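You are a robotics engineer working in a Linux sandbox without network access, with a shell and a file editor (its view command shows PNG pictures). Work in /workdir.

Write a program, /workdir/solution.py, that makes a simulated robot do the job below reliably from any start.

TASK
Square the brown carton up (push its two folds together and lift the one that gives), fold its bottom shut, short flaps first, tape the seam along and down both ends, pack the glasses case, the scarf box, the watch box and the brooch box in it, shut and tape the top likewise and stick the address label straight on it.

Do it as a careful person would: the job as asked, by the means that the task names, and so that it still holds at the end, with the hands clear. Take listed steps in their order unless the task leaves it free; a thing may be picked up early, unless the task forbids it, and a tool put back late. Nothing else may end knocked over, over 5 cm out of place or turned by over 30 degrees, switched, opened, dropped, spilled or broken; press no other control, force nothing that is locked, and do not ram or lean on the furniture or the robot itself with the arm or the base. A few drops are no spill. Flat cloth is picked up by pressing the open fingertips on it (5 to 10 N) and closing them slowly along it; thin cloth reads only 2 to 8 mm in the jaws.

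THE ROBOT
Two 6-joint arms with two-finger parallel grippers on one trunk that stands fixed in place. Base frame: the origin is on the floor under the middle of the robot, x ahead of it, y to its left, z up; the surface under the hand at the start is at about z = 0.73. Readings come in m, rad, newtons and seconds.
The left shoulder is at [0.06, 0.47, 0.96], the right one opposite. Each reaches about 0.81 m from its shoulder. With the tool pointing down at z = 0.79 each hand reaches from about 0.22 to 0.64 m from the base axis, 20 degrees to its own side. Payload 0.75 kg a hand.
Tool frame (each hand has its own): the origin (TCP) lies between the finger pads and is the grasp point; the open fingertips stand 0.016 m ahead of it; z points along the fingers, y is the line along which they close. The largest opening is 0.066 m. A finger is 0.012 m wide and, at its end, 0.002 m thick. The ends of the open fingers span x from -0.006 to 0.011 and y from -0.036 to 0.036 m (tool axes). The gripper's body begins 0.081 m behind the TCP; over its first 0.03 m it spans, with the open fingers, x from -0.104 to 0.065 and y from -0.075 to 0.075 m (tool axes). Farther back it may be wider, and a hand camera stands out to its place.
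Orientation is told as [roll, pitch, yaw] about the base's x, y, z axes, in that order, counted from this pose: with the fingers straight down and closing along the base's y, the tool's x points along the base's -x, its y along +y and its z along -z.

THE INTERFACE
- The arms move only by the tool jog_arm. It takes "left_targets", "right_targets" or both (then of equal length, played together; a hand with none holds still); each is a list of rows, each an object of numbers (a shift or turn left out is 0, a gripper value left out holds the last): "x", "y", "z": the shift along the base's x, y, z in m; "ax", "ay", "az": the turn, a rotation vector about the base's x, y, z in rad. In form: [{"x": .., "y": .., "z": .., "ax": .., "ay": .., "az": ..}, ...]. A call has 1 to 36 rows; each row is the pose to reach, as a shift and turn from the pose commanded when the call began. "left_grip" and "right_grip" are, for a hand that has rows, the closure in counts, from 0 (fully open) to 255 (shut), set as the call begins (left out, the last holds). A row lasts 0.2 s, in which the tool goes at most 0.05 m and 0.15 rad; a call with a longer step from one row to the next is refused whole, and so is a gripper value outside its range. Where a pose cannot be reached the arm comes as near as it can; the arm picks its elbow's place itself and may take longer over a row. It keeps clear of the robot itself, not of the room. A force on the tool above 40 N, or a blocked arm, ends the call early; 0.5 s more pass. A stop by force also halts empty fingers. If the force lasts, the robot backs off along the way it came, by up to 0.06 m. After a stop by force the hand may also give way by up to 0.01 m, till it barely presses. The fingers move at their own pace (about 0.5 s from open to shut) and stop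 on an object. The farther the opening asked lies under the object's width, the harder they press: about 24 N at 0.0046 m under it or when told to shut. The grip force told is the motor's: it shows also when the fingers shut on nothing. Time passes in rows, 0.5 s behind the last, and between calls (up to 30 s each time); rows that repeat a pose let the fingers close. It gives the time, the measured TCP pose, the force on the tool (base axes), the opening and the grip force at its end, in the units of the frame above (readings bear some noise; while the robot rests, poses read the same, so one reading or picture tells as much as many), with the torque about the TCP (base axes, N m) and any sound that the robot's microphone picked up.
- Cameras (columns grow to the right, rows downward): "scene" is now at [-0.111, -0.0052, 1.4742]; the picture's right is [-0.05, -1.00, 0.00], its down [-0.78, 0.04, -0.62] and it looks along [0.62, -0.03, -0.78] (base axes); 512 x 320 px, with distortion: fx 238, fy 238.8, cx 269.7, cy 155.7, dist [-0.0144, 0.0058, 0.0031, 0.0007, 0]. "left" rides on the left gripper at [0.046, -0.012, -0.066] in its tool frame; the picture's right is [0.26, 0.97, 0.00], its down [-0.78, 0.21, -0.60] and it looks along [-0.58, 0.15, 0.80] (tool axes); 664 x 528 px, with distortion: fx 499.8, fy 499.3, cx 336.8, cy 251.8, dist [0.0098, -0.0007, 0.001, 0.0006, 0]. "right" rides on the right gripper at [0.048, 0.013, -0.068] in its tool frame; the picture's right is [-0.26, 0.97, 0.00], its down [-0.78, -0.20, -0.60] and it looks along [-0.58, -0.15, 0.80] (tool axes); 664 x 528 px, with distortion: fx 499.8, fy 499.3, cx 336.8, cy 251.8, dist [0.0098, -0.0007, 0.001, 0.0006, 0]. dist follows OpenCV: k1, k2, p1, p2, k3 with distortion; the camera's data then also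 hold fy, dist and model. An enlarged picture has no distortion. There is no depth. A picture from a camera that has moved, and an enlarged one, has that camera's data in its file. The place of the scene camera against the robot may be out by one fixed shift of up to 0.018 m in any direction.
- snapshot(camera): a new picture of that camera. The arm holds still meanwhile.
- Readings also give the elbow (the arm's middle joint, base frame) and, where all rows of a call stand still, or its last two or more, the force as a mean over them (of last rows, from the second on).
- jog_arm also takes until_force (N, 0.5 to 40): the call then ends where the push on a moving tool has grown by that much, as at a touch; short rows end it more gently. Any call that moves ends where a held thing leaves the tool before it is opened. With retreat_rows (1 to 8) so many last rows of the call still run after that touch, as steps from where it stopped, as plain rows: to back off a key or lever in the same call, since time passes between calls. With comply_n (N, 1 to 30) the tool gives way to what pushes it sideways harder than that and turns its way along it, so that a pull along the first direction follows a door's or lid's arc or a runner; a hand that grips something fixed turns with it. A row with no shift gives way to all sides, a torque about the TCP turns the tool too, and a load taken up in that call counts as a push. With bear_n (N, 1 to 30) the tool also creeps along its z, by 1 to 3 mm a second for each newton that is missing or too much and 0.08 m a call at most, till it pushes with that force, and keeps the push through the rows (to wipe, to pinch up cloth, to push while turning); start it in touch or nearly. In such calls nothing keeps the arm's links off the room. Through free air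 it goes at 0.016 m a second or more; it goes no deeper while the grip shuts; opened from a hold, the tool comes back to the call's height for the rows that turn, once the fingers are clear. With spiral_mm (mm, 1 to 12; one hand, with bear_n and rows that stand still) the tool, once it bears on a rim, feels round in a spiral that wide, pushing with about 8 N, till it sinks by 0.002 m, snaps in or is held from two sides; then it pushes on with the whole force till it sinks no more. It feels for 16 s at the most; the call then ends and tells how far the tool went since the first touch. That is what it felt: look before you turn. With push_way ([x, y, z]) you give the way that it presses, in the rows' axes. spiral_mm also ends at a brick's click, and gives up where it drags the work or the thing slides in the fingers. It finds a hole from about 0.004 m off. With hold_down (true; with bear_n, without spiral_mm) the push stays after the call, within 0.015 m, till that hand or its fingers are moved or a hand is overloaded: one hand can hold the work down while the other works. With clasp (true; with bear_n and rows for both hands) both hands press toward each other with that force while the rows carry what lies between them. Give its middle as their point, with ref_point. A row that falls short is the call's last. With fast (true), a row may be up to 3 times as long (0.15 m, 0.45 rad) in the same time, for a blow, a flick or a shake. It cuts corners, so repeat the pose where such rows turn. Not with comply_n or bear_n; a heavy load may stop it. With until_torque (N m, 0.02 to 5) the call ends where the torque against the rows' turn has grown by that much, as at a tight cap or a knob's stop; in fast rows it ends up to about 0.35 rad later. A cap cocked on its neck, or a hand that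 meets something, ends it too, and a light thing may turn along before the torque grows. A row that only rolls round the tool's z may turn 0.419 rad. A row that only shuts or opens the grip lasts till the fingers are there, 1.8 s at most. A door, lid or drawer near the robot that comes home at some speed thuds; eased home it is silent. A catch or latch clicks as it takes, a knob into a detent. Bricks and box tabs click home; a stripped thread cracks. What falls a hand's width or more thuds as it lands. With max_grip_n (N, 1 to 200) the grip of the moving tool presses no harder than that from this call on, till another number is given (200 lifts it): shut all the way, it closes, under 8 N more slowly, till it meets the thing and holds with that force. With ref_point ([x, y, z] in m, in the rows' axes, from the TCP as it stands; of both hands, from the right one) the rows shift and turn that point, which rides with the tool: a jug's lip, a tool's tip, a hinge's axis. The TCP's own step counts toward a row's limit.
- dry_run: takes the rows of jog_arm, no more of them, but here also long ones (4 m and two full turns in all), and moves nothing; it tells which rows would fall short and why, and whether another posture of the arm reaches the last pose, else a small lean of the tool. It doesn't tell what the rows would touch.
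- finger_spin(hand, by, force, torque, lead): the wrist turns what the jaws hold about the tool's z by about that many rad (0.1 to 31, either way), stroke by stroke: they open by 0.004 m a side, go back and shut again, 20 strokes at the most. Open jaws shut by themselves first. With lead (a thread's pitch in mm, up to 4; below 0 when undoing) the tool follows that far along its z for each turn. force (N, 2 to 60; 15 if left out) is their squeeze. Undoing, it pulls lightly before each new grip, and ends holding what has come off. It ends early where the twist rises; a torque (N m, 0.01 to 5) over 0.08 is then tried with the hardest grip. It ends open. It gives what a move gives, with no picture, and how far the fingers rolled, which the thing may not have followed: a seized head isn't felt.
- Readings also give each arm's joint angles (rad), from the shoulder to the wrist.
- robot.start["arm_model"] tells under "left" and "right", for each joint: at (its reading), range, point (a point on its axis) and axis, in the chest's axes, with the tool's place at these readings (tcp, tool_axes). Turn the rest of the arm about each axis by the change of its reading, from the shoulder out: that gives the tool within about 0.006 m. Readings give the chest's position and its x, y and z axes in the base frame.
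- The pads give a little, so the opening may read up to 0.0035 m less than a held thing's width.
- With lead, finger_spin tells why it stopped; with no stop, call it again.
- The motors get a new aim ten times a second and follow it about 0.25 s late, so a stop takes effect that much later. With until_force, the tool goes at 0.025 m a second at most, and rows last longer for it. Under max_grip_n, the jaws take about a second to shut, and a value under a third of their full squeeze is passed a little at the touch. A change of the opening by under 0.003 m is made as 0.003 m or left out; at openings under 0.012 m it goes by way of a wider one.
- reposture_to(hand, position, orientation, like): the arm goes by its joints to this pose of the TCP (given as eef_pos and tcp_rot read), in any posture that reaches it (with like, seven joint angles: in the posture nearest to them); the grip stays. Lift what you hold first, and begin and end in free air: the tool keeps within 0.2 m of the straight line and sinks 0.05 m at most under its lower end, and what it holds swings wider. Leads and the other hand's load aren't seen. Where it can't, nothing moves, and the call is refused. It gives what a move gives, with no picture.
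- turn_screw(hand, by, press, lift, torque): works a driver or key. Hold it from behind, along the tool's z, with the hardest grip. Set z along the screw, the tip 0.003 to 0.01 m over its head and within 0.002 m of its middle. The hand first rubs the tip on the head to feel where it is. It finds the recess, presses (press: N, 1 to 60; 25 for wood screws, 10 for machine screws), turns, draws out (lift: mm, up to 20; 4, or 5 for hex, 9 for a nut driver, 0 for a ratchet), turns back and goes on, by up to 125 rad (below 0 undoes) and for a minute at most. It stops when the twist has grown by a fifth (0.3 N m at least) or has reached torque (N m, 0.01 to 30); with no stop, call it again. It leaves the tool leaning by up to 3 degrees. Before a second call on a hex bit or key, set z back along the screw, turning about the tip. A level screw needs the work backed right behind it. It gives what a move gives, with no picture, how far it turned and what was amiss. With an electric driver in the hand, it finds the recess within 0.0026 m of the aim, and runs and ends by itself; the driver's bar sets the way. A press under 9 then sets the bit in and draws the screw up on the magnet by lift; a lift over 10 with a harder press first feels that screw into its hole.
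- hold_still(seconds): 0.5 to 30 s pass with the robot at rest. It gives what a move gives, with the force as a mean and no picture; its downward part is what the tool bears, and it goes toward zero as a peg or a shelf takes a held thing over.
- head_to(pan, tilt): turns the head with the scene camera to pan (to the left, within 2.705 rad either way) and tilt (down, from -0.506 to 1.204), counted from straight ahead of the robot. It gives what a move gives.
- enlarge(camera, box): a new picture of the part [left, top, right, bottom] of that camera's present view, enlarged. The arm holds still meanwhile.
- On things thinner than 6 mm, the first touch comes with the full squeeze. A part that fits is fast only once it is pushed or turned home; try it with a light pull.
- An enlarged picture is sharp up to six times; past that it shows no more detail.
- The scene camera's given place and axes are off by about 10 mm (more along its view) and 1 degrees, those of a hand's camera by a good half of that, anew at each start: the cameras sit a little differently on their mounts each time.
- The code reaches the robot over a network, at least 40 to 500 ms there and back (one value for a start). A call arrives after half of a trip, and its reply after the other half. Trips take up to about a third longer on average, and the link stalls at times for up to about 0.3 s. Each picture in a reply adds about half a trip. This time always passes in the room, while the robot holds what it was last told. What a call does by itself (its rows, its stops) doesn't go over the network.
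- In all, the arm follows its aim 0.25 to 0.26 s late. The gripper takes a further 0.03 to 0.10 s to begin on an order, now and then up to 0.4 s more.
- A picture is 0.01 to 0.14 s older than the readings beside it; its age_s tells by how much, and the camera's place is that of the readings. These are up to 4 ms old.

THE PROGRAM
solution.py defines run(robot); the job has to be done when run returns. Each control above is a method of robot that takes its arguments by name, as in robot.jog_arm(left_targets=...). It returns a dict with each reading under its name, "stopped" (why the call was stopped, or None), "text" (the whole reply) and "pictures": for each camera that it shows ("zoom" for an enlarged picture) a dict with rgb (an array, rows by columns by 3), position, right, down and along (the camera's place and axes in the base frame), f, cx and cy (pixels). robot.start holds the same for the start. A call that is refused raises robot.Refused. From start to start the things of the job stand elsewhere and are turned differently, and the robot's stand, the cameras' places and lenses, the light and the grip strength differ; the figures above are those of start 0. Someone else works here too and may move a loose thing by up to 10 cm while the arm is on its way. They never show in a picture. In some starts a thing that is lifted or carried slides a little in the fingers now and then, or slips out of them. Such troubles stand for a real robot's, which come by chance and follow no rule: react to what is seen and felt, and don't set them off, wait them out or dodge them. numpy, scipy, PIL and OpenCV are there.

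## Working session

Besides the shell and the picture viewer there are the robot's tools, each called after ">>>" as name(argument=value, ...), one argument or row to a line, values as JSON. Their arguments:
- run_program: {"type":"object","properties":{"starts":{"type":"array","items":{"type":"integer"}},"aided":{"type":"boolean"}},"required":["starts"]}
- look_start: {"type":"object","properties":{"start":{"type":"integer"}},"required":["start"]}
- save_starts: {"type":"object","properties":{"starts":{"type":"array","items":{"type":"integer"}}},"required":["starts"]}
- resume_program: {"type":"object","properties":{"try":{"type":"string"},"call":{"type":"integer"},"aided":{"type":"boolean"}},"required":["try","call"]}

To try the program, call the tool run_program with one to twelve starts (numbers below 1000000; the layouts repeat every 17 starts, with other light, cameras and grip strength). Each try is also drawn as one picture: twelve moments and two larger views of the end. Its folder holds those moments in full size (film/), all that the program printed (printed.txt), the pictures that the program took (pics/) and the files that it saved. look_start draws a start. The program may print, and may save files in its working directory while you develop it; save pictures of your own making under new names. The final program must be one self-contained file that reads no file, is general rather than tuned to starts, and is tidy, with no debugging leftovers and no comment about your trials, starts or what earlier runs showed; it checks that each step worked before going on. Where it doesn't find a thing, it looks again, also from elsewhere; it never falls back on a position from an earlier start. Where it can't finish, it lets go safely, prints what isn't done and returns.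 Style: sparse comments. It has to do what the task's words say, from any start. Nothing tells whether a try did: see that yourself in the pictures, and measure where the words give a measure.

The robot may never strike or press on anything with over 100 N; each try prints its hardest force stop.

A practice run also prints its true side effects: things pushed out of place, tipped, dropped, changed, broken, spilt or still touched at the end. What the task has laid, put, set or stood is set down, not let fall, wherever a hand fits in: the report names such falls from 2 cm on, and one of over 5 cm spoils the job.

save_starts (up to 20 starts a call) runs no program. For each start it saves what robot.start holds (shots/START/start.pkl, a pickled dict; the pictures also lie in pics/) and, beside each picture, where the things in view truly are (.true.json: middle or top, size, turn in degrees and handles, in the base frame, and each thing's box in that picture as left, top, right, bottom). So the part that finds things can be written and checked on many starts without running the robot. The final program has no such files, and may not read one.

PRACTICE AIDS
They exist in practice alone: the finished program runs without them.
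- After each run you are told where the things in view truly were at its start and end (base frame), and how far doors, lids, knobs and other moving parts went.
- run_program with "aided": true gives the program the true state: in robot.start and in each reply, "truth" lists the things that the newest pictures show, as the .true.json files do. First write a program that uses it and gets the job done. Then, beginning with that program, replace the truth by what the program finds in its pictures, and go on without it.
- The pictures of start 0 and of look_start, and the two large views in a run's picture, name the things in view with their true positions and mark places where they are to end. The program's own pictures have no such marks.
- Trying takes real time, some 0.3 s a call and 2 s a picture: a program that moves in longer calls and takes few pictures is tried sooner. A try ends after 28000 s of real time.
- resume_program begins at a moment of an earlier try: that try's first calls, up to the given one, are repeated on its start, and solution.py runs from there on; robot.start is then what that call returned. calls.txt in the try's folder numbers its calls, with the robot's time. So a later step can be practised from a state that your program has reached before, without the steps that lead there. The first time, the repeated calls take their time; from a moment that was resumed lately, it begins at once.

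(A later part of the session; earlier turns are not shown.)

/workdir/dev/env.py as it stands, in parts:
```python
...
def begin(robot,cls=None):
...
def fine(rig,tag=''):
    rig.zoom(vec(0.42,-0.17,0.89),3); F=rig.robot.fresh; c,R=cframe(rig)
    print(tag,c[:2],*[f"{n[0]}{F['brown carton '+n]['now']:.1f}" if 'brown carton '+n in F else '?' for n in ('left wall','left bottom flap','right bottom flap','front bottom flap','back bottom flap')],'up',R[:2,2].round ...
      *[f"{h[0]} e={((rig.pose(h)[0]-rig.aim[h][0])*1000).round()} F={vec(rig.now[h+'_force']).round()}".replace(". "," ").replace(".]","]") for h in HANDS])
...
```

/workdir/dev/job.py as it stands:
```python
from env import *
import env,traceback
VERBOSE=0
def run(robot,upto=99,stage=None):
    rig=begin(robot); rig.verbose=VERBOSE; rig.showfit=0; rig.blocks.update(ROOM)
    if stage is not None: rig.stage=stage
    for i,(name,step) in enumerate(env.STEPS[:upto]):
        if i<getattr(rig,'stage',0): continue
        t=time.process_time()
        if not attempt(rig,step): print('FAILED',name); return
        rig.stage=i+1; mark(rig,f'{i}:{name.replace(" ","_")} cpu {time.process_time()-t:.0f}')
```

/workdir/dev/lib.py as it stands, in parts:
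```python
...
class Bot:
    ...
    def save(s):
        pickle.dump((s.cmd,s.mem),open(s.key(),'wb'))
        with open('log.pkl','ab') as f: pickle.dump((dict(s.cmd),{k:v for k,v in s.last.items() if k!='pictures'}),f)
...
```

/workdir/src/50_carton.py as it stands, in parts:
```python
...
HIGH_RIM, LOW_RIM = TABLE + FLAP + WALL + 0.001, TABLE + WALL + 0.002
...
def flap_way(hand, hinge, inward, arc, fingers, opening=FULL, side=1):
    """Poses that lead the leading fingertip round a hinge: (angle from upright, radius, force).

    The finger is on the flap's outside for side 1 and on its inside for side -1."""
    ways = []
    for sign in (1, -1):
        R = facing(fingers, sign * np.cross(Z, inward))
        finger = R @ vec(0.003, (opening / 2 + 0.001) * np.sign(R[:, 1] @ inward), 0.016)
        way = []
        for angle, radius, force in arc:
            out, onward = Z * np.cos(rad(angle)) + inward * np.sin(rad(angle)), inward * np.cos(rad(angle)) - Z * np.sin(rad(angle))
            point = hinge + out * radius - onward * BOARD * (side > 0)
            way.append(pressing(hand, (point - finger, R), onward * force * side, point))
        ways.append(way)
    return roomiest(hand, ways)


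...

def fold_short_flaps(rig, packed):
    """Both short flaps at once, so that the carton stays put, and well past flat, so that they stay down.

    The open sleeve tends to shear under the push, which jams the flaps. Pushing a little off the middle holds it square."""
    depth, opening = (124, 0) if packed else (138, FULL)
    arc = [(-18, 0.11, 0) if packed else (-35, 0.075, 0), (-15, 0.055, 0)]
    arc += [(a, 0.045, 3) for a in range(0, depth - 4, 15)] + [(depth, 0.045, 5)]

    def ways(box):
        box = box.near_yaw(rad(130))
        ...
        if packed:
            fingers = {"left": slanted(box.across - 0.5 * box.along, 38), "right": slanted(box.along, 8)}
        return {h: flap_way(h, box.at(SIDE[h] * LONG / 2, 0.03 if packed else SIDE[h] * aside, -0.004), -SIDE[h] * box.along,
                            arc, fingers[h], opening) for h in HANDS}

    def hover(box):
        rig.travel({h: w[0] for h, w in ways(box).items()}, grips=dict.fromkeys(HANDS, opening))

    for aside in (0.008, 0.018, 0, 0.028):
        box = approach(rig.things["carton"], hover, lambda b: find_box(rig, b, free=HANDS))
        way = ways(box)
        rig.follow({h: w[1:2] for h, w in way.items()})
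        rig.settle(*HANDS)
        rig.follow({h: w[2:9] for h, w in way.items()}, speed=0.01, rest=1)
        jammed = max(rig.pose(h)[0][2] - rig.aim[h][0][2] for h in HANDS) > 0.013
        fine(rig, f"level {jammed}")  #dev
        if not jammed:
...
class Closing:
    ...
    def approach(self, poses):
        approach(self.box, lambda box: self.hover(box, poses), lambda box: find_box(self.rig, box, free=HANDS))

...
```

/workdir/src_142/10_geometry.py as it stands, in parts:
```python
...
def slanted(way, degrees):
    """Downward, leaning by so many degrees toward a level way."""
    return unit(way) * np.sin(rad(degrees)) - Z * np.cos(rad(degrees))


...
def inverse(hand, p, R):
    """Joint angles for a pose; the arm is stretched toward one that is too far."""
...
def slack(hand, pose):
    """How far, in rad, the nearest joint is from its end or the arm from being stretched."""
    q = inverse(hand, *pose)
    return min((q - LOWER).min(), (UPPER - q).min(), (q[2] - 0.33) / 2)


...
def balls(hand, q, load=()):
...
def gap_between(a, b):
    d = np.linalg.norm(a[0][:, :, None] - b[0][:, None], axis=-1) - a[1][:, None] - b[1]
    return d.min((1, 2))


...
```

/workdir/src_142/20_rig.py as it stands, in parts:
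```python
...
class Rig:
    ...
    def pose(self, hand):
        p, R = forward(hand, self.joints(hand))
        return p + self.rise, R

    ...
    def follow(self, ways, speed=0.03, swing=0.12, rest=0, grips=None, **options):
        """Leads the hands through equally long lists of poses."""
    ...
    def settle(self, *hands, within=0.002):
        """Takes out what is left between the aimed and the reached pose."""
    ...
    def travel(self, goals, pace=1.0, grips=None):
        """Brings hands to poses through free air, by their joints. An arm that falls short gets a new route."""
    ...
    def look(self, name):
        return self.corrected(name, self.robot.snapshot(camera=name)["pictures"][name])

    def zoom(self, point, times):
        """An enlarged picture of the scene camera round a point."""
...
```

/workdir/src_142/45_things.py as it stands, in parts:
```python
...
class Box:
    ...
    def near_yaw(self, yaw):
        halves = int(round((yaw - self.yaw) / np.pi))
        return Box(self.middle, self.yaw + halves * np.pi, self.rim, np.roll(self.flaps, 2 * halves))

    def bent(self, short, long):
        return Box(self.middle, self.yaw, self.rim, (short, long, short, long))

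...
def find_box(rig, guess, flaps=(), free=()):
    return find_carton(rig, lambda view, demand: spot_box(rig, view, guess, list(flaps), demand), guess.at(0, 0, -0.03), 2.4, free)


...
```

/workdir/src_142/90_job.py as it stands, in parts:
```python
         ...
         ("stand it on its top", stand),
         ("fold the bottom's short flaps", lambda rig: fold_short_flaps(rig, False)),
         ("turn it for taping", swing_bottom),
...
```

```bash
cd /workdir; for k in 45 120 20 22; do echo == $k; grep -E "^down|^level|^shorts|^MARK|^Trouble|^bent" runs/144_start$k/log.txt | cut -c1-200; done; ls runs/144_start45/pics | tail -70 | tr '\n' ' '; sed -n 126,142p runs/144_start45/calls.txt | tr '\n' ';'; cat dev/mont.py
```

```text
== 45
MARK 0:find_the_things cpu 10 call 47 t=97.1
MARK 1:square_the_carton_up cpu 6 call 109 t=222.6
down: c=[ 0.408 -0.174  0.866] long=[-0.07  1.   -0.  ] up=[ 0.  0. -1.] wall 85 B 0 0 0 0 T 0 0 ? ?
MARK 2:stand_it_on_its_top cpu 1 call 126 t=251.9
level False [ 0.397 -0.164] l37.7 l1.4 r1.5 f-1.3 b-0.8 up [-0. -0.] l e=[ 5  1 10] F=[-1  3  7] r e=[ 2 -2  2] F=[-1 -4  5]
bent:  wall 55 B 1 1 ? -1 T 0 -0 ? 3
shorts [-64.   0.  41.   0.]: c=[0. 0. 0.] long=[1. 0. 0.] up=[0. 0. 1.] wall ? B ? 1 ? ? T ? ? ? ?
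Trouble: the right hand cannot reach [ 0.54 -0.35  0.95]
Trouble: the right hand cannot reach [ 0.54 -0.36  0.95]
Trouble: the right hand cannot reach [ 0.54 -0.36  0.95]
== 120
MARK 0:find_the_things cpu 10 call 47 t=85.0
MARK 1:square_the_carton_up cpu 1 call 70 t=134.7
down: c=[ 0.408 -0.184  0.867] long=[-0.04  1.    0.01] up=[ 0.    0.01 -1.  ] wall 86 B 0 -0 0 0 T -0 0 ? ?
MARK 2:stand_it_on_its_top cpu 1 call 87 t=159.7
level True [ 0.413 -0.182] l86.7 l71.9 r75.9 f-3.3 b-4.7 up [-0.001 -0.001] l e=[12  2 19] F=[ 2  2 11] r e=[10 -4 13] F=[-2 -5 17]
shorts [31.  0. 31.  0.]: c=[ 0.407 -0.183  0.866] long=[-0.03  1.    0.  ] up=[ 0.  0. -1.] wall 86 B 36 38 -1 -1 T -0 0 ? ?
level False [ 0.412 -0.183] l87.6 l81.8 r83.6 f-1.5 b-2.3 up [-0. -0.] l e=[ 2 -1 12] F=[ 2 -1  7] r e=[5 2 9] F=[-0 -2 12]
bent: c=[ 0.411 -0.184  0.866] long=[-0.02  1.    0.  ] up=[-0.  0. -1.] wall 88 B 148 145 -2 -1 T -0 ? 0 3
shorts [75.  0. 75.  0.]: c=[ 0.41  -0.179  0.866] long=[0.03 1.   0.  ] up=[-0.  0. -1.] wall 88 B 98 98 -1 -1 T -0 0 ? ?
MARK 3:fold_the_bottom's_short_flaps cpu 2 call 113 t=202.3
== 20
MARK 0:find_the_things cpu 10 call 47 t=94.2
MARK 1:square_the_carton_up cpu 6 call 93 t=190.9
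down: c=[ 0.412 -0.183  0.868] long=[-0.04  1.    0.01] up=[ 0.    0.01 -1.  ] wall 86 B 0 -0 0 0 T 0 0 ? ?
MARK 2:stand_it_on_its_top cpu 1 call 109 t=218.4
level True [ 0.415 -0.183] l87.4 l78.0 r80.2 f-2.1 b-3.0 up [0.001 0.   ] l e=[ 7 -2 16] F=[ 2  0 10] r e=[ 6 -2 10] F=[-0 -3 13]
shorts [32.  0. 32.  0.]: c=[ 0.411 -0.186  0.866] long=[-0.04  1.   -0.  ] up=[ 0.  0. -1.] wall 87 B 40 41 -2 -1 T 0 0 ? ?
level False [ 0.416 -0.188] l88.0 l88.1 r91.6 f-1.5 b-1.4 up [0. 0.] l e=[ 0 -5 10] F=[ 0 -0  6] r e=[2 3 2] F=[2 1 5]
bent: c=[ 0.415 -0.188  0.866] long=[-0.04  1.    0.  ] up=[ 0.  0. -1.] wall 88 B 148 144 ? -1 T 0 0 ? 2
shorts [77.  0. 77.  0.]: c=[ 0.416 -0.177  0.866] long=[ 0.03  1.   -0.  ] up=[ 0. -0. -1.] wall 88 B 98 99 -1 -1 T 0 0 ? ?
MARK 3:fold_the_bottom's_short_flaps cpu 2 call 134 t=264.8
== 22
MARK 0:find_the_things cpu 10 call 47 t=93.9
MARK 1:square_the_carton_up cpu 7 call 109 t=217.7
down: c=[ 0.406 -0.185  0.867] long=[-0.03  1.   -0.01] up=[-0.   -0.01 -1.  ] wall 87 B 1 -0 0 -0 T 0 0 ? ?
MARK 2:stand_it_on_its_top cpu 1 call 125 t=244.8
level False [ 0.404 -0.183] l87.7 l92.1 r89.6 f-0.0 b-0.0 up [-0. -0.] l e=[9 2 7] F=[1 2 5] r e=[ 3 -1  4] F=[ 1 -1  6]
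bent: c=[ 0.403 -0.183  0.866] long=[-0.03  1.    0.  ] up=[ 0.  0. -1.] wall 88 B 148 146 ? -0 T 0 0 ? -0
shorts [75.  0. 73.  0.]: c=[ 0.401 -0.176  0.866] long=[-0.02  1.   -0.  ] up=[ 0.  0. -1.] wall 88 B 98 99 -0 -0 T 0 0 ? ?
MARK 3:fold_the_bottom's_short_flaps cpu 1 call 138 t=275.2
085_zoom.json 085_zoom.png 089_zoom.json 089_zoom.png 091_zoom.json 091_zoom.png 102_zoom.json 102_zoom.png 104_zoom.json 104_zoom.png 108_zoom.json 108_zoom.png 110_zoom.json 110_zoom.png 120_zoom.json 120_zoom.png 123_zoom.json 123_zoom.png 125_zoom.json 125_zoom.png 127_zoom.json 127_zoom.png 130_zoom.json 130_zoom.png 134_zoom.json 134_zoom.png 136_zoom.json 136_zoom.png 140_zoom.json 140_zoom.png 145_zoom.json 145_zoom.png 148_zoom.json 148_zoom.png 150_zoom.json 150_zoom.png 153_zoom.json 153_zoom.png 156_zoom.json 156_zoom.png 164_zoom.json 164_zoom.png 166_zoom.json 166_zoom.png 170_zoom.json 170_zoom.png 171_zoom.json 171_zoom.png 173_zoom.json 173_zoom.png 174_zoom.json 174_zoom.png 177_left.json 177_left.png 179_zoom.json 179_zoom.png 181_zoom.json 181_zoom.png 182_zoom.json 182_zoom.png 185_zoom.json 185_zoom.png 186_zoom.json 186_zoom.png 187_zoom.json 187_zoom.png 196_zoom.json 196_zoom.png 206_zoom.json 206_zoom.png 126 251.9 s hold_still;127 256.0 s jog_arm;128 256.4 s enlarge;129 258.1 s jog_arm;130 259.2 s jog_arm;131 260.4 s jog_arm;132 261.6 s jog_arm;133 262.9 s jog_arm;134 266.9 s jog_arm;135 267.2 s enlarge;136 270.0 s jog_arm;137 270.4 s enlarge;138 281.3 s hold_still;139 283.9 s jog_arm;140 284.3 s enlarge;141 285.8 s enlarge;142 290.8 s jog_arm;import sys,glob,os
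from PIL import Image,ImageDraw
# usage: mont.py run cols width pat... 
run=sorted(glob.glob('/workdir/runs/*'))[-1] if sys.argv[1]=='-' else sorted(glob.glob(f'/workdir/runs/{sys.argv[1]}*'))[0]
cols=int(sys.argv[2]);w=int(sys.argv[3]);fs=[]
for p in sys.argv[4:]: fs+=sorted(f for f in glob.glob(f'{run}/{p}') if f.endswith(('png','jpg')))
ims=[Image.open(f).convert('RGB') for f in fs]
ims=[i.resize((w,int(i.height*w/i.width)),Image.LANCZOS) for i in ims]
rows=[ims[i:i+cols] for i in range(0,len(ims),cols)]
W=Image.new('RGB',(w*min(cols,len(ims)),sum(max(i.height for i in r) for r in rows)));y=0;k=0
for r in rows:
    for j,i in enumerate(r):
        ImageDraw.Draw(i).text((3,3),os.path.basename(fs[k])[:-4],fill=(0,255,255));W.paste(i,(j*w,y));k+=1
    y+=max(i.height for i in r)
W.save('/workdir/v/a.png');print(run,len(fs),W.size)
```

```bash
cd /workdir && python - <<'E'
from PIL import Image
import glob
fs=['runs/144_start45/pics/%s_zoom.png'%n for n in (153,156,164)]
g=sorted(glob.glob('runs/144_start22/pics/*zoom.png'))
fs+=g[-5:-2]
ims=[Image.open(f).convert('RGB') for f in fs]; ims=[i.resize((600,int(i.height*600/i.width))) for i in ims]
W=Image.new('RGB',(1800,2*ims[0].height))
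for k,i in enumerate(ims): W.paste(i,(k%3*600,k//3*ims[0].height))
W.save('v/a.png')
E
```

```text
(no output)
```

View /workdir/v/a.png

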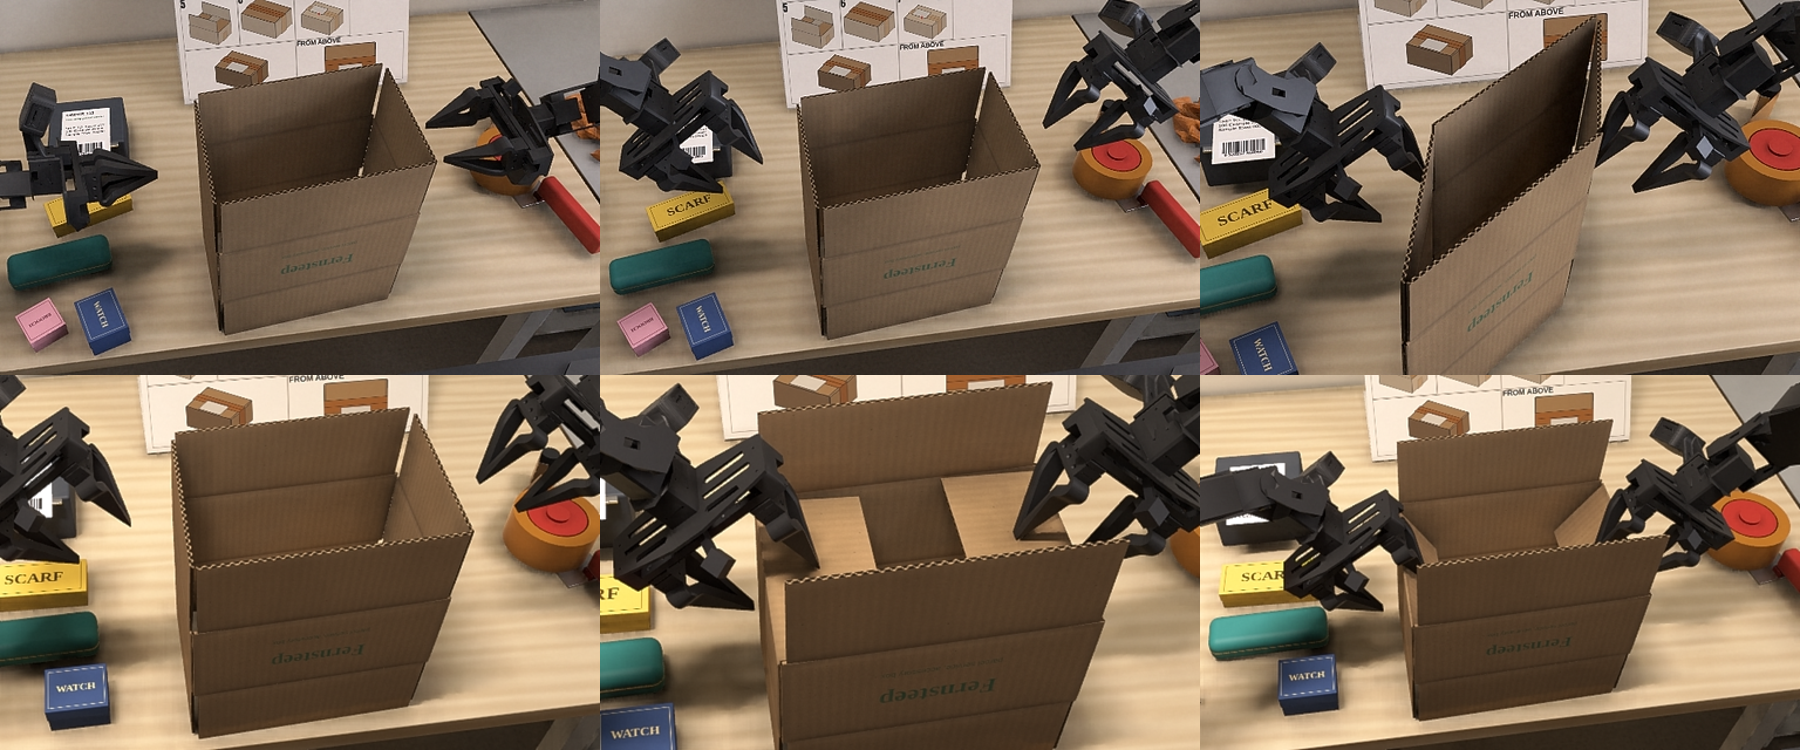

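```bash
cd /workdir
python - <<'E'
p='src/50_carton.py'; s=open(p).read()
s=s.replace('''def fold_short_flaps(rig, packed):
''','''def crease_short_flaps(rig):
    """The open sleeve may collapse between the fingers' smooth backs, so their pads begin the fold. Flaps that lean in prop it up."""
    arc = [(-35, 0.08, 0), (-10, 0.066, 0)] + [(a, 0.065, 3) for a in (0, 15, 30, 45, 55)]

    def ways(box):
        box = box.near_yaw(rad(130))
        return {h: flap_way(h, box.at(SIDE[h] * LONG / 2, SIDE[h] * 0.008, -0.004), -SIDE[h] * box.along,
                            arc, slanted(-SIDE[h] * box.along, 62), -0.045) for h in HANDS}

    def hover(box):
        rig.travel({h: w[0] for h, w in ways(box).items()}, grips=dict.fromkeys(HANDS, 0.045))

    box = approach(rig.things["carton"], hover, lambda b: find_box(rig, b, free=HANDS))
    way = ways(box)
    rig.follow({h: w[1:2] for h, w in way.items()})
    rig.settle(*HANDS)
    rig.follow({h: w[2:] for h, w in way.items()}, speed=0.008, rest=5)
    fine(rig, "creased")  #dev
    rig.follow({h: w[-2::-1] for h, w in way.items()}, speed=0.02)
    find_box(rig, box.bent(25, 0), free=HANDS)
    fine(rig, "let go")  #dev


def fold_short_flaps(rig, packed):
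''')
s=s.replace('''    """Poses that lead the leading fingertip round a hinge: (angle from upright, radius, force).

    The finger is on the flap's outside for side 1 and on its inside for side -1."""''','''    """Poses that lead a fingertip round a hinge: (angle from upright, radius, force).

    It is the leading one or, for a negative opening, the trailing one: on the flap's outside for side 1, on its inside for side -1."""''')
s=s.replace("for aside in (0.008, 0.018, 0, 0.028):","for aside in (0.018, 0.018, 0.008, 0.028):")
open(p,'w').write(s)
p='src/90_job.py'; s=open(p).read()
s=s.replace('''         ("fold the bottom's short flaps", lambda rig: fold_short_flaps(rig, False)),''','''         ("crease the bottom's short flaps", crease_short_flaps),
         ("fold them", lambda rig: fold_short_flaps(rig, False)),''')
open(p,'w').write(s)
E
cat > dev/t52.py <<'E'
from env import *
arc = [(-35, 0.08, 0), (-10, 0.066, 0)] + [(a, 0.065, 3) for a in (0, 15, 30, 45, 55)]
for c in ((0.41,-0.18),(0.45,-0.22),(0.37,-0.14),(0.37,-0.22),(0.45,-0.14)):
  for yaw in (84,96):
    box=Box(c,rad(yaw),HIGH_RIM)
    W={h: flap_way(h, box.at(SIDE[h] * LONG / 2, SIDE[h] * 0.008, -0.004), -SIDE[h] * box.along, arc, slanted(-SIDE[h] * box.along, 62), -0.045) for h in HANDS}
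    print(c,yaw,*[vec([slack(h,p) for p in W[h]]).round(2) for h in HANDS],[W[h][0][1][0,0].round() for h in HANDS], gap_between(*[balls(h,inverse(h,*W[h][-1])) for h in HANDS]))
E
cd dev && python t52.py; cat > step.py <<'E'
import job,env
from env import *
def run(robot):
    job.run(robot,upto=5)
E
```

```text
(0.41, -0.18) 84 [0.52 0.46 0.44 0.4  0.37 0.35 0.33] [0.82 0.87 0.87 0.87 0.87 0.87 0.88] [np.float64(-1.0), np.float64(-1.0)] [0.08]
(0.41, -0.18) 96 [0.47 0.44 0.44 0.43 0.42 0.41 0.4 ] [0.65 0.72 0.74 0.75 0.76 0.77 0.77] [np.float64(-1.0), np.float64(-1.0)] [0.081]
(0.45, -0.22) 84 [ 0.33  0.23  0.19  0.12  0.02 -0.07 -0.06] [0.73 0.79 0.79 0.79 0.79 0.8  0.8 ] [np.float64(-1.0), np.float64(-1.0)] [0.085]
(0.45, -0.22) 96 [0.51 0.43 0.39 0.34 0.29 0.25 0.22] [0.55 0.62 0.64 0.66 0.67 0.68 0.69] [np.float64(-1.0), np.float64(-1.0)] [0.08]
(0.37, -0.14) 84 [0.66 0.62 0.6  0.57 0.55 0.53 0.53] [0.87 0.88 0.89 0.9  0.9  0.87 0.85] [np.float64(-1.0), np.float64(-1.0)] [0.082]
(0.37, -0.14) 96 [0.45 0.41 0.4  0.39 0.37 0.35 0.34] [0.75 0.83 0.83 0.83 0.83 0.84 0.84] [np.float64(-1.0), np.float64(-1.0)] [0.082]
(0.37, -0.22) 84 [0.53 0.46 0.43 0.39 0.36 0.33 0.31] [0.72 0.8  0.82 0.87 0.89 0.87 0.86] [np.float64(-1.0), np.float64(-1.0)] [0.082]
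(0.37, -0.22) 96 [0.36 0.34 0.34 0.33 0.33 0.33 0.32] [0.58 0.65 0.67 0.71 0.76 0.81 0.84] [np.float64(-1.0), np.float64(-1.0)] [0.083]
(0.45, -0.14) 84 [0.49 0.44 0.42 0.39 0.36 0.34 0.33] [0.8  0.8  0.79 0.79 0.78 0.78 0.78] [np.float64(-1.0), np.float64(-1.0)] [0.079]
(0.45, -0.14) 96 [0.59 0.55 0.54 0.53 0.5  0.48 0.47] [0.64 0.65 0.65 0.66 0.66 0.67 0.67] [np.float64(-1.0), np.float64(-1.0)] [0.08]
```

>>> resume_program(
  try="144_start45",
  call=126,
  aided=true,
)

```text
start 45: the program ran to its end; ended at 376 s after 62 calls; force stops 0; side effects: none; picture: runs/145_start45/film.png
truly, at the start (base frame, m): brown carton middle [0.487, -0.145, 0.732], turned -90.0 degrees; glasses case middle [0.448, 0.16, 0.748], turned 99.0 degrees; brown carton inside top [0.442, -0.145, 0.818], turned -90.0 degrees; scarf box middle [0.549, 0.12, 0.745], turned -71.0 degrees; watch box middle [0.34, 0.099, 0.75], turned -162.0 degrees; brooch box middle [0.35, 0.181, 0.744], turned 118.0 degrees; address label middle [0.65, 0.115, 0.805], turned -90.0 degrees; brown carton left bottom flap middle [0.397, -0.11, 0.739], turned to 0.0 degrees (shut 90.0, open 0.0); brown carton front bottom flap middle [0.393, -0.145, 0.732], turned to 0.0 degrees (shut 90.0, open 0.0); brown carton left wall middle [0.487, -0.11, 0.739], turned to 2.0 degrees (shut 90.0, open 0.0); brown carton back bottom flap middle [0.393, -0.315, 0.742], turned to 0.0 degrees (shut 90.0, open 0.0); brown carton back wall middle [0.487, -0.315, 0.742], turned to 178.0 degrees (shut 90.0, open 0.0); brown carton left top flap middle [0.577, -0.11, 0.739], turned to 0.0 degrees (shut 90.0, open 0.0); brown carton front top flap middle [0.581, -0.145, 0.732], turned to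 0.0 degrees (shut 90.0, open 0.0); phone bridge middle [0.567, 0.295, 0.747], turned -90.0 degrees; brown carton back top flap middle [0.581, -0.315, 0.742], turned to 0.0 degrees (shut 90.0, open 0.0)
truly, at the end (base frame, m): brown carton middle [0.335, -0.186, 0.866], turned -51.0 degrees; glasses case middle [0.448, 0.16, 0.748], turned 99.0 degrees; brown carton inside top [0.402, -0.131, 0.911], turned -51.0 degrees; scarf box middle [0.549, 0.12, 0.745], turned -71.0 degrees; watch box middle [0.34, 0.099, 0.75], turned -162.0 degrees; brooch box middle [0.35, 0.181, 0.744], turned 118.0 degrees; address label middle [0.65, 0.115, 0.805], turned -90.0 degrees; battery pack middle [0.392, 0.49, 0.753], turned -86.0 degrees; purple turntable middle [0.382, 0.655, 0.739], turned -90.0 degrees; red tape gun middle [0.501, -0.566, 0.759], turned 10.0 degrees; side rail middle [0.567, 0.512, 0.747], turned -90.0 degrees; side rail middle [0.567, 0.462, 0.747], turned -90.0 degrees; light bar middle [0.567, 0.411, 0.752], turned 0.0 degrees; bar rest middle [0.567, 0.4, 0.736], turned -90.0 degrees; light bar middle [0.567, 0.359, 0.752], turned 0.0 degrees; orange t-shirt middle [0.59, -0.809, 0.76], its own corners (two of the hem, then the upper outer ends) [[0.603, -0.843, 0.737], [0.607, -0.816, 0.731], [0.675, -0.751, 0.731], [0.489, -0.837, 0.731]], the middle of its top edge [0.572, -0.765, 0.732], 21% lying open
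truly, parts that move: brown carton left bottom flap turns from 90 (shut) to 0 (open) degrees: 0 at the start, 0 to 3.6 on the way, 1.4 at the end; brown carton front bottom flap turns from 90 (shut) to 0 (open) degrees: 0 at the start, -1.5 to 0.1 on the way, -1.4 at the end; brown carton left wall turns from 90 (shut) to 0 (open) degrees: 2 at the start, 2 to 135 on the way, 61.1 at the end; brown carton back bottom flap turns from 90 (shut) to 0 (open) degrees: 0 at the start, -1.6 to 0.2 on the way, -1.4 at the end; brown carton back wall turns from 90 (shut) to 0 (open) degrees: 178 at the start, 45 to 178 on the way, 118.9 at the end; brown carton left top flap turns from 90 (shut) to 0 (open) degrees: 0 at the start, 0 to 0.1 on the way, 0.1 at the end; brown carton front top flap turns from 90 (shut) to 0 (open) degrees: 0 at the start, 0 to 0.4 on the way, 0.1 at the end; brown carton back top flap turns from 90 (shut) to 0 (open) degrees: 0 at the start, 0 to 0.9 on the way, 0.8 at the end
FAILED crease the bottom's short flaps
```

```bash
cd /workdir; cat runs/145*/log.txt | cut -c1-220
```

```text
resumed, mismatch 0.2
creased [ 0.421 -0.173] l35.6 l3.6 r3.6 f-1.5 b-1.6 up [0. 0.] l e=[5 3 4] F=[-5  6  5] r e=[ 4 -3  5] F=[-0 -3  4]
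   [136] miss carton #1 [0.71  0.864]
   [137] miss carton #2 [0.715 0.854]
   [139] miss carton #3 [0.708 0.868]
   [140] miss carton #4 [0.719 0.859]
   [143] miss carton #5 [0.73  0.451]
   [146] miss carton #6 [0.715 0.317]
Trouble: the carton is not seen as it should be
['crease_short_flaps:304', 'find_box:371', 'find_carton:363', '_s:115', 'search:320']
trouble: c=[0. 0. 0.] long=[1. 0. 0.] up=[0. 0. 1.] wall ? B ? ? ? ? T ? ? ? ?
   [157] miss carton #1 [0.631 0.868]
   [158] miss carton #2 [0.611 0.849]
   [160] miss carton #3 [0.63  0.867]
   [161] miss carton #4 [0.625 0.869]
   [166] miss carton #1 [0.734 0.565]
   [167] miss carton #2 [0.715 0.534]
   [169] miss carton #3 [0.757 0.873]
Trouble: the right hand cannot reach [ 0.52 -0.33  1.  ]
['crease_short_flaps:297', 'approach:400', 'hover:295', 'travel:213', 'take_routes:242', 'follow:117', 'told:108']
trouble: c=[0. 0. 0.] long=[1. 0. 0.] up=[0. 0. 1.] wall ? B ? ? ? ? T ? ? ? ?
Trouble: the right hand cannot reach [ 0.52 -0.33  1.  ]
['crease_short_flaps:297', 'approach:397', 'hover:295', 'travel:213', 'take_routes:242', 'follow:117', 'told:108']
trouble: c=[0. 0. 0.] long=[1. 0. 0.] up=[0. 0. 1.] wall ? B ? ? ? ? T ? ? ? ?
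FAILED crease the bottom's short flaps
```

```bash
cd /workdir && cat > dev/step.py <<'E'
import job,env
from env import *
def show(rig,tag,box):
    v=rig.zoom(vec(0.42,-0.17,0.92),3); F=rig.robot.fresh
    g=lambda n:F.get('brown carton'+n) or {}
    print(tag,'wall',g(' left wall').get('now'),'yaw',g('').get('yaw'),'L',g(' left wall').get('centre'),'R',g(' right wall').get('centre'),'flaps',g(' left bottom flap').get('now'),g(' right bottom flap').get('now'),
      *[f"{h[0]} p={(rig.tip(h)*1000).round()} e={((rig.pose(h)[0]-rig.aim[h][0])*1000).round()}".replace(". "," ").replace(".]","]") for h in HANDS])
def run(robot):
    rig=begin(robot); rig.verbose=0
    arc = [(-35, 0.08, 0), (-10, 0.066, 0), (-4,0.065,0),(0,0.065,0),(0,0.065,1),(0,0.065,2)] + [(a, 0.065, 3) for a in (0, 5,10,15,22, 30)]
    def ways(box):
        box = box.near_yaw(rad(130))
        return {h: flap_way(h, box.at(SIDE[h] * LONG / 2, SIDE[h] * 0.008, -0.004), -SIDE[h] * box.along,
                            arc, slanted(-SIDE[h] * box.along, 62), -0.045) for h in HANDS}
    def hover(box):
        rig.travel({h: w[0] for h, w in ways(box).items()}, grips=dict.fromkeys(HANDS, 0.045))
    box = approach(rig.things["carton"], hover, lambda b: find_box(rig, b, free=HANDS))
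    way = ways(box)
    rig.follow({h: w[1:2] for h, w in way.items()})
    rig.settle(*HANDS)
    show(rig,'pre',box); rig.look('left'); rig.look('right')
    for i in range(2,len(arc)):
        rig.follow({h: w[i:i+1] for h, w in way.items()}, speed=0.008, rest=1)
        show(rig,str(arc[i][::2]),box)
E
```

```text
(no output)
```

>>> resume_program(
  try="144_start45",
  call=126,
  aided=true,
)

```text
start 45: the program ran to its end; ended at 280 s after 28 calls; force stops 0; side effects: carton left bottom is still touched; carton right bottom is still touched; picture: runs/146_start45/film.png
truly, at the start (base frame, m): brown carton middle [0.487, -0.145, 0.732], turned -90.0 degrees; glasses case middle [0.448, 0.16, 0.748], turned 99.0 degrees; brown carton inside top [0.442, -0.145, 0.818], turned -90.0 degrees; scarf box middle [0.549, 0.12, 0.745], turned -71.0 degrees; watch box middle [0.34, 0.099, 0.75], turned -162.0 degrees; brooch box middle [0.35, 0.181, 0.744], turned 118.0 degrees; address label middle [0.65, 0.115, 0.805], turned -90.0 degrees; brown carton left bottom flap middle [0.397, -0.11, 0.739], turned to 0.0 degrees (shut 90.0, open 0.0); brown carton front bottom flap middle [0.393, -0.145, 0.732], turned to 0.0 degrees (shut 90.0, open 0.0); brown carton left wall middle [0.487, -0.11, 0.739], turned to 2.0 degrees (shut 90.0, open 0.0); brown carton back bottom flap middle [0.393, -0.315, 0.742], turned to 0.0 degrees (shut 90.0, open 0.0); brown carton back wall middle [0.487, -0.315, 0.742], turned to 178.0 degrees (shut 90.0, open 0.0); brown carton left top flap middle [0.577, -0.11, 0.739], turned to 0.0 degrees (shut 90.0, open 0.0); brown carton front top flap middle [0.581, -0.145, 0.732], turned to 0.0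 degrees (shut 90.0, open 0.0); phone bridge middle [0.567, 0.295, 0.747], turned -90.0 degrees; brown carton back top flap middle [0.581, -0.315, 0.742], turned to 0.0 degrees (shut 90.0, open 0.0)
truly, at the end (base frame, m): brown carton middle [0.323, -0.168, 0.866], turned -51.0 degrees; glasses case middle [0.448, 0.16, 0.748], turned 99.0 degrees; brown carton inside top [0.39, -0.114, 0.911], turned -51.0 degrees; scarf box middle [0.549, 0.12, 0.745], turned -71.0 degrees; watch box middle [0.34, 0.099, 0.75], turned -162.0 degrees; brooch box middle [0.35, 0.181, 0.744], turned 118.0 degrees; address label middle [0.65, 0.115, 0.805], turned -90.0 degrees; brown carton right bottom flap middle [0.485, -0.264, 0.956], turned to 4.0 degrees (shut 90.0, open 0.0); brown carton left bottom flap middle [0.333, -0.079, 0.956], turned to 3.9 degrees (shut 90.0, open 0.0); brown carton back bottom flap middle [0.496, -0.174, 0.96], turned to -0.9 degrees (shut 90.0, open 0.0); brown carton front bottom flap middle [0.322, -0.169, 0.96], turned to -0.9 degrees (shut 90.0, open 0.0); brown carton right wall middle [0.485, -0.267, 0.866], turned to 47.8 degrees (shut 90.0, open 0.0); brown carton left wall middle [0.333, -0.077, 0.866], turned to 47.8 degrees (shut 90.0, open 0.0); brown carton back wall middle [0.495, -0.175, 0.866], turned to 132.2 degrees (shut 90.0, open 0.0); brown carton right top flap middle [0.484, -0.266, 0.777], turned to 0.2 degrees (shut 90.0, open 0.0); brown carton left top flap middle [0.333, -0.077, 0.777], turned to 0.1 degrees (shut 90.0, open 0.0)
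truly, parts that move: brown carton left bottom flap turns from 90 (shut) to 0 (open) degrees: 0 at the start, 0 to 8.9 on the way, 3.9 at the end; brown carton front bottom flap turns from 90 (shut) to 0 (open) degrees: 0 at the start, -0.9 to 0 on the way, -0.9 at the end; brown carton left wall turns from 90 (shut) to 0 (open) degrees: 2 at the start, 2 to 85.3 on the way, 47.8 at the end; brown carton back bottom flap turns from 90 (shut) to 0 (open) degrees: 0 at the start, -0.9 to 0.2 on the way, -0.9 at the end; brown carton back wall turns from 90 (shut) to 0 (open) degrees: 178 at the start, 94.7 to 178 on the way, 132.2 at the end; brown carton left top flap turns from 90 (shut) to 0 (open) degrees: 0 at the start, 0 to 0.1 on the way, 0.1 at the end; brown carton front top flap turns from 90 (shut) to 0 (open) degrees: 0 at the start, 0 to 0 on the way, 0 at the end; brown carton back top flap turns from 90 (shut) to 0 (open) degrees: 0 at the start, 0 to 0 on the way, 0 at the end
```

```bash
cd /workdir; cat runs/146*/log.txt | cut -c1-220; python dev/mont.py 146 4 450 'pics/*zoom.png'
```

```text
resumed, mismatch 0.2
pre wall 85.3 yaw -84.0 L [0.395, -0.053, 0.866] R [0.42, -0.295, 0.866] flaps 0.0 0.0 l p=[418 -56 996] e=[ 1 -1 -1] r p=[ 423 -305  997] e=[0 0 0]
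(-4, 0) wall 85.3 yaw -84.0 L [0.395, -0.053, 0.866] R [0.42, -0.295, 0.866] flaps 0.0 0.0 l p=[420 -64 997] e=[ 3 -2  1] r p=[ 422 -298  997] e=[-1  0  0]
(0, 0) wall 85.3 yaw -84.0 L [0.395, -0.053, 0.866] R [0.42, -0.295, 0.866] flaps 0.0 0.0 l p=[420 -69 997] e=[ 3 -3  0] r p=[ 424 -294  999] e=[ 1 -0  2]
(0, 1) wall 85.3 yaw -84.0 L [0.395, -0.053, 0.866] R [0.42, -0.295, 0.866] flaps 0.0 0.3 l p=[417 -71 997] e=[ 4 -2 -1] r p=[ 423 -292  999] e=[ 1 -1  1]
(0, 2) wall 85.3 yaw -84.0 L [0.395, -0.053, 0.866] R [0.42, -0.295, 0.866] flaps 1.2 1.7 l p=[418 -72 998] e=[ 8 -1 -1] r p=[ 422 -290 1000] e=[ 0 -1  1]
(0, 3) wall 85.3 yaw -84.0 L [0.395, -0.053, 0.866] R [0.42, -0.295, 0.866] flaps 2.9 3.1 l p=[416 -74 998] e=[ 9  0 -2] r p=[ 422 -288 1001] e=[ 1 -3  1]
(5, 3) wall 85.3 yaw -84.0 L [0.395, -0.053, 0.866] R [0.42, -0.295, 0.866] flaps 4.7 5.9 l p=[416 -76 996] e=[ 9  4 -3] r p=[ 422 -284 1002] e=[ 1 -4  2]
(10, 3) wall 84.0 yaw -84.0 L [0.394, -0.052, 0.866] R [0.42, -0.294, 0.866] flaps 8.8 8.8 l p=[419 -80 996] e=[12  5 -1] r p=[ 423 -280 1001] e=[ 2 -5  3]
(15, 3) wall 61.7 yaw -64.0 L [0.351, -0.063, 0.866] R [0.456, -0.283, 0.866] flaps 4.9 4.7 l p=[416 -87 993] e=[10  3 -3] r p=[ 423 -276  999] e=[ 2 -6  2]
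(22, 3) wall 54.5 yaw -57.0 L [0.342, -0.069, 0.866] R [0.471, -0.275, 0.866] flaps 4.6 4.5 l p=[411 -96 989] e=[ 5  1 -3] r p=[ 422 -265  994] e=[ 1 -2  0]
(30, 3) wall 47.8 yaw -51.0 L [0.333, -0.076, 0.866] R [0.485, -0.267, 0.866] flaps 3.9 4.0 l p=[ 412 -103  985] e=[ 5  2 -2] r p=[ 422 -256  989] e=[ 1 -1  0]
/workdir/runs/146_start45 12 (1800, 843)
```

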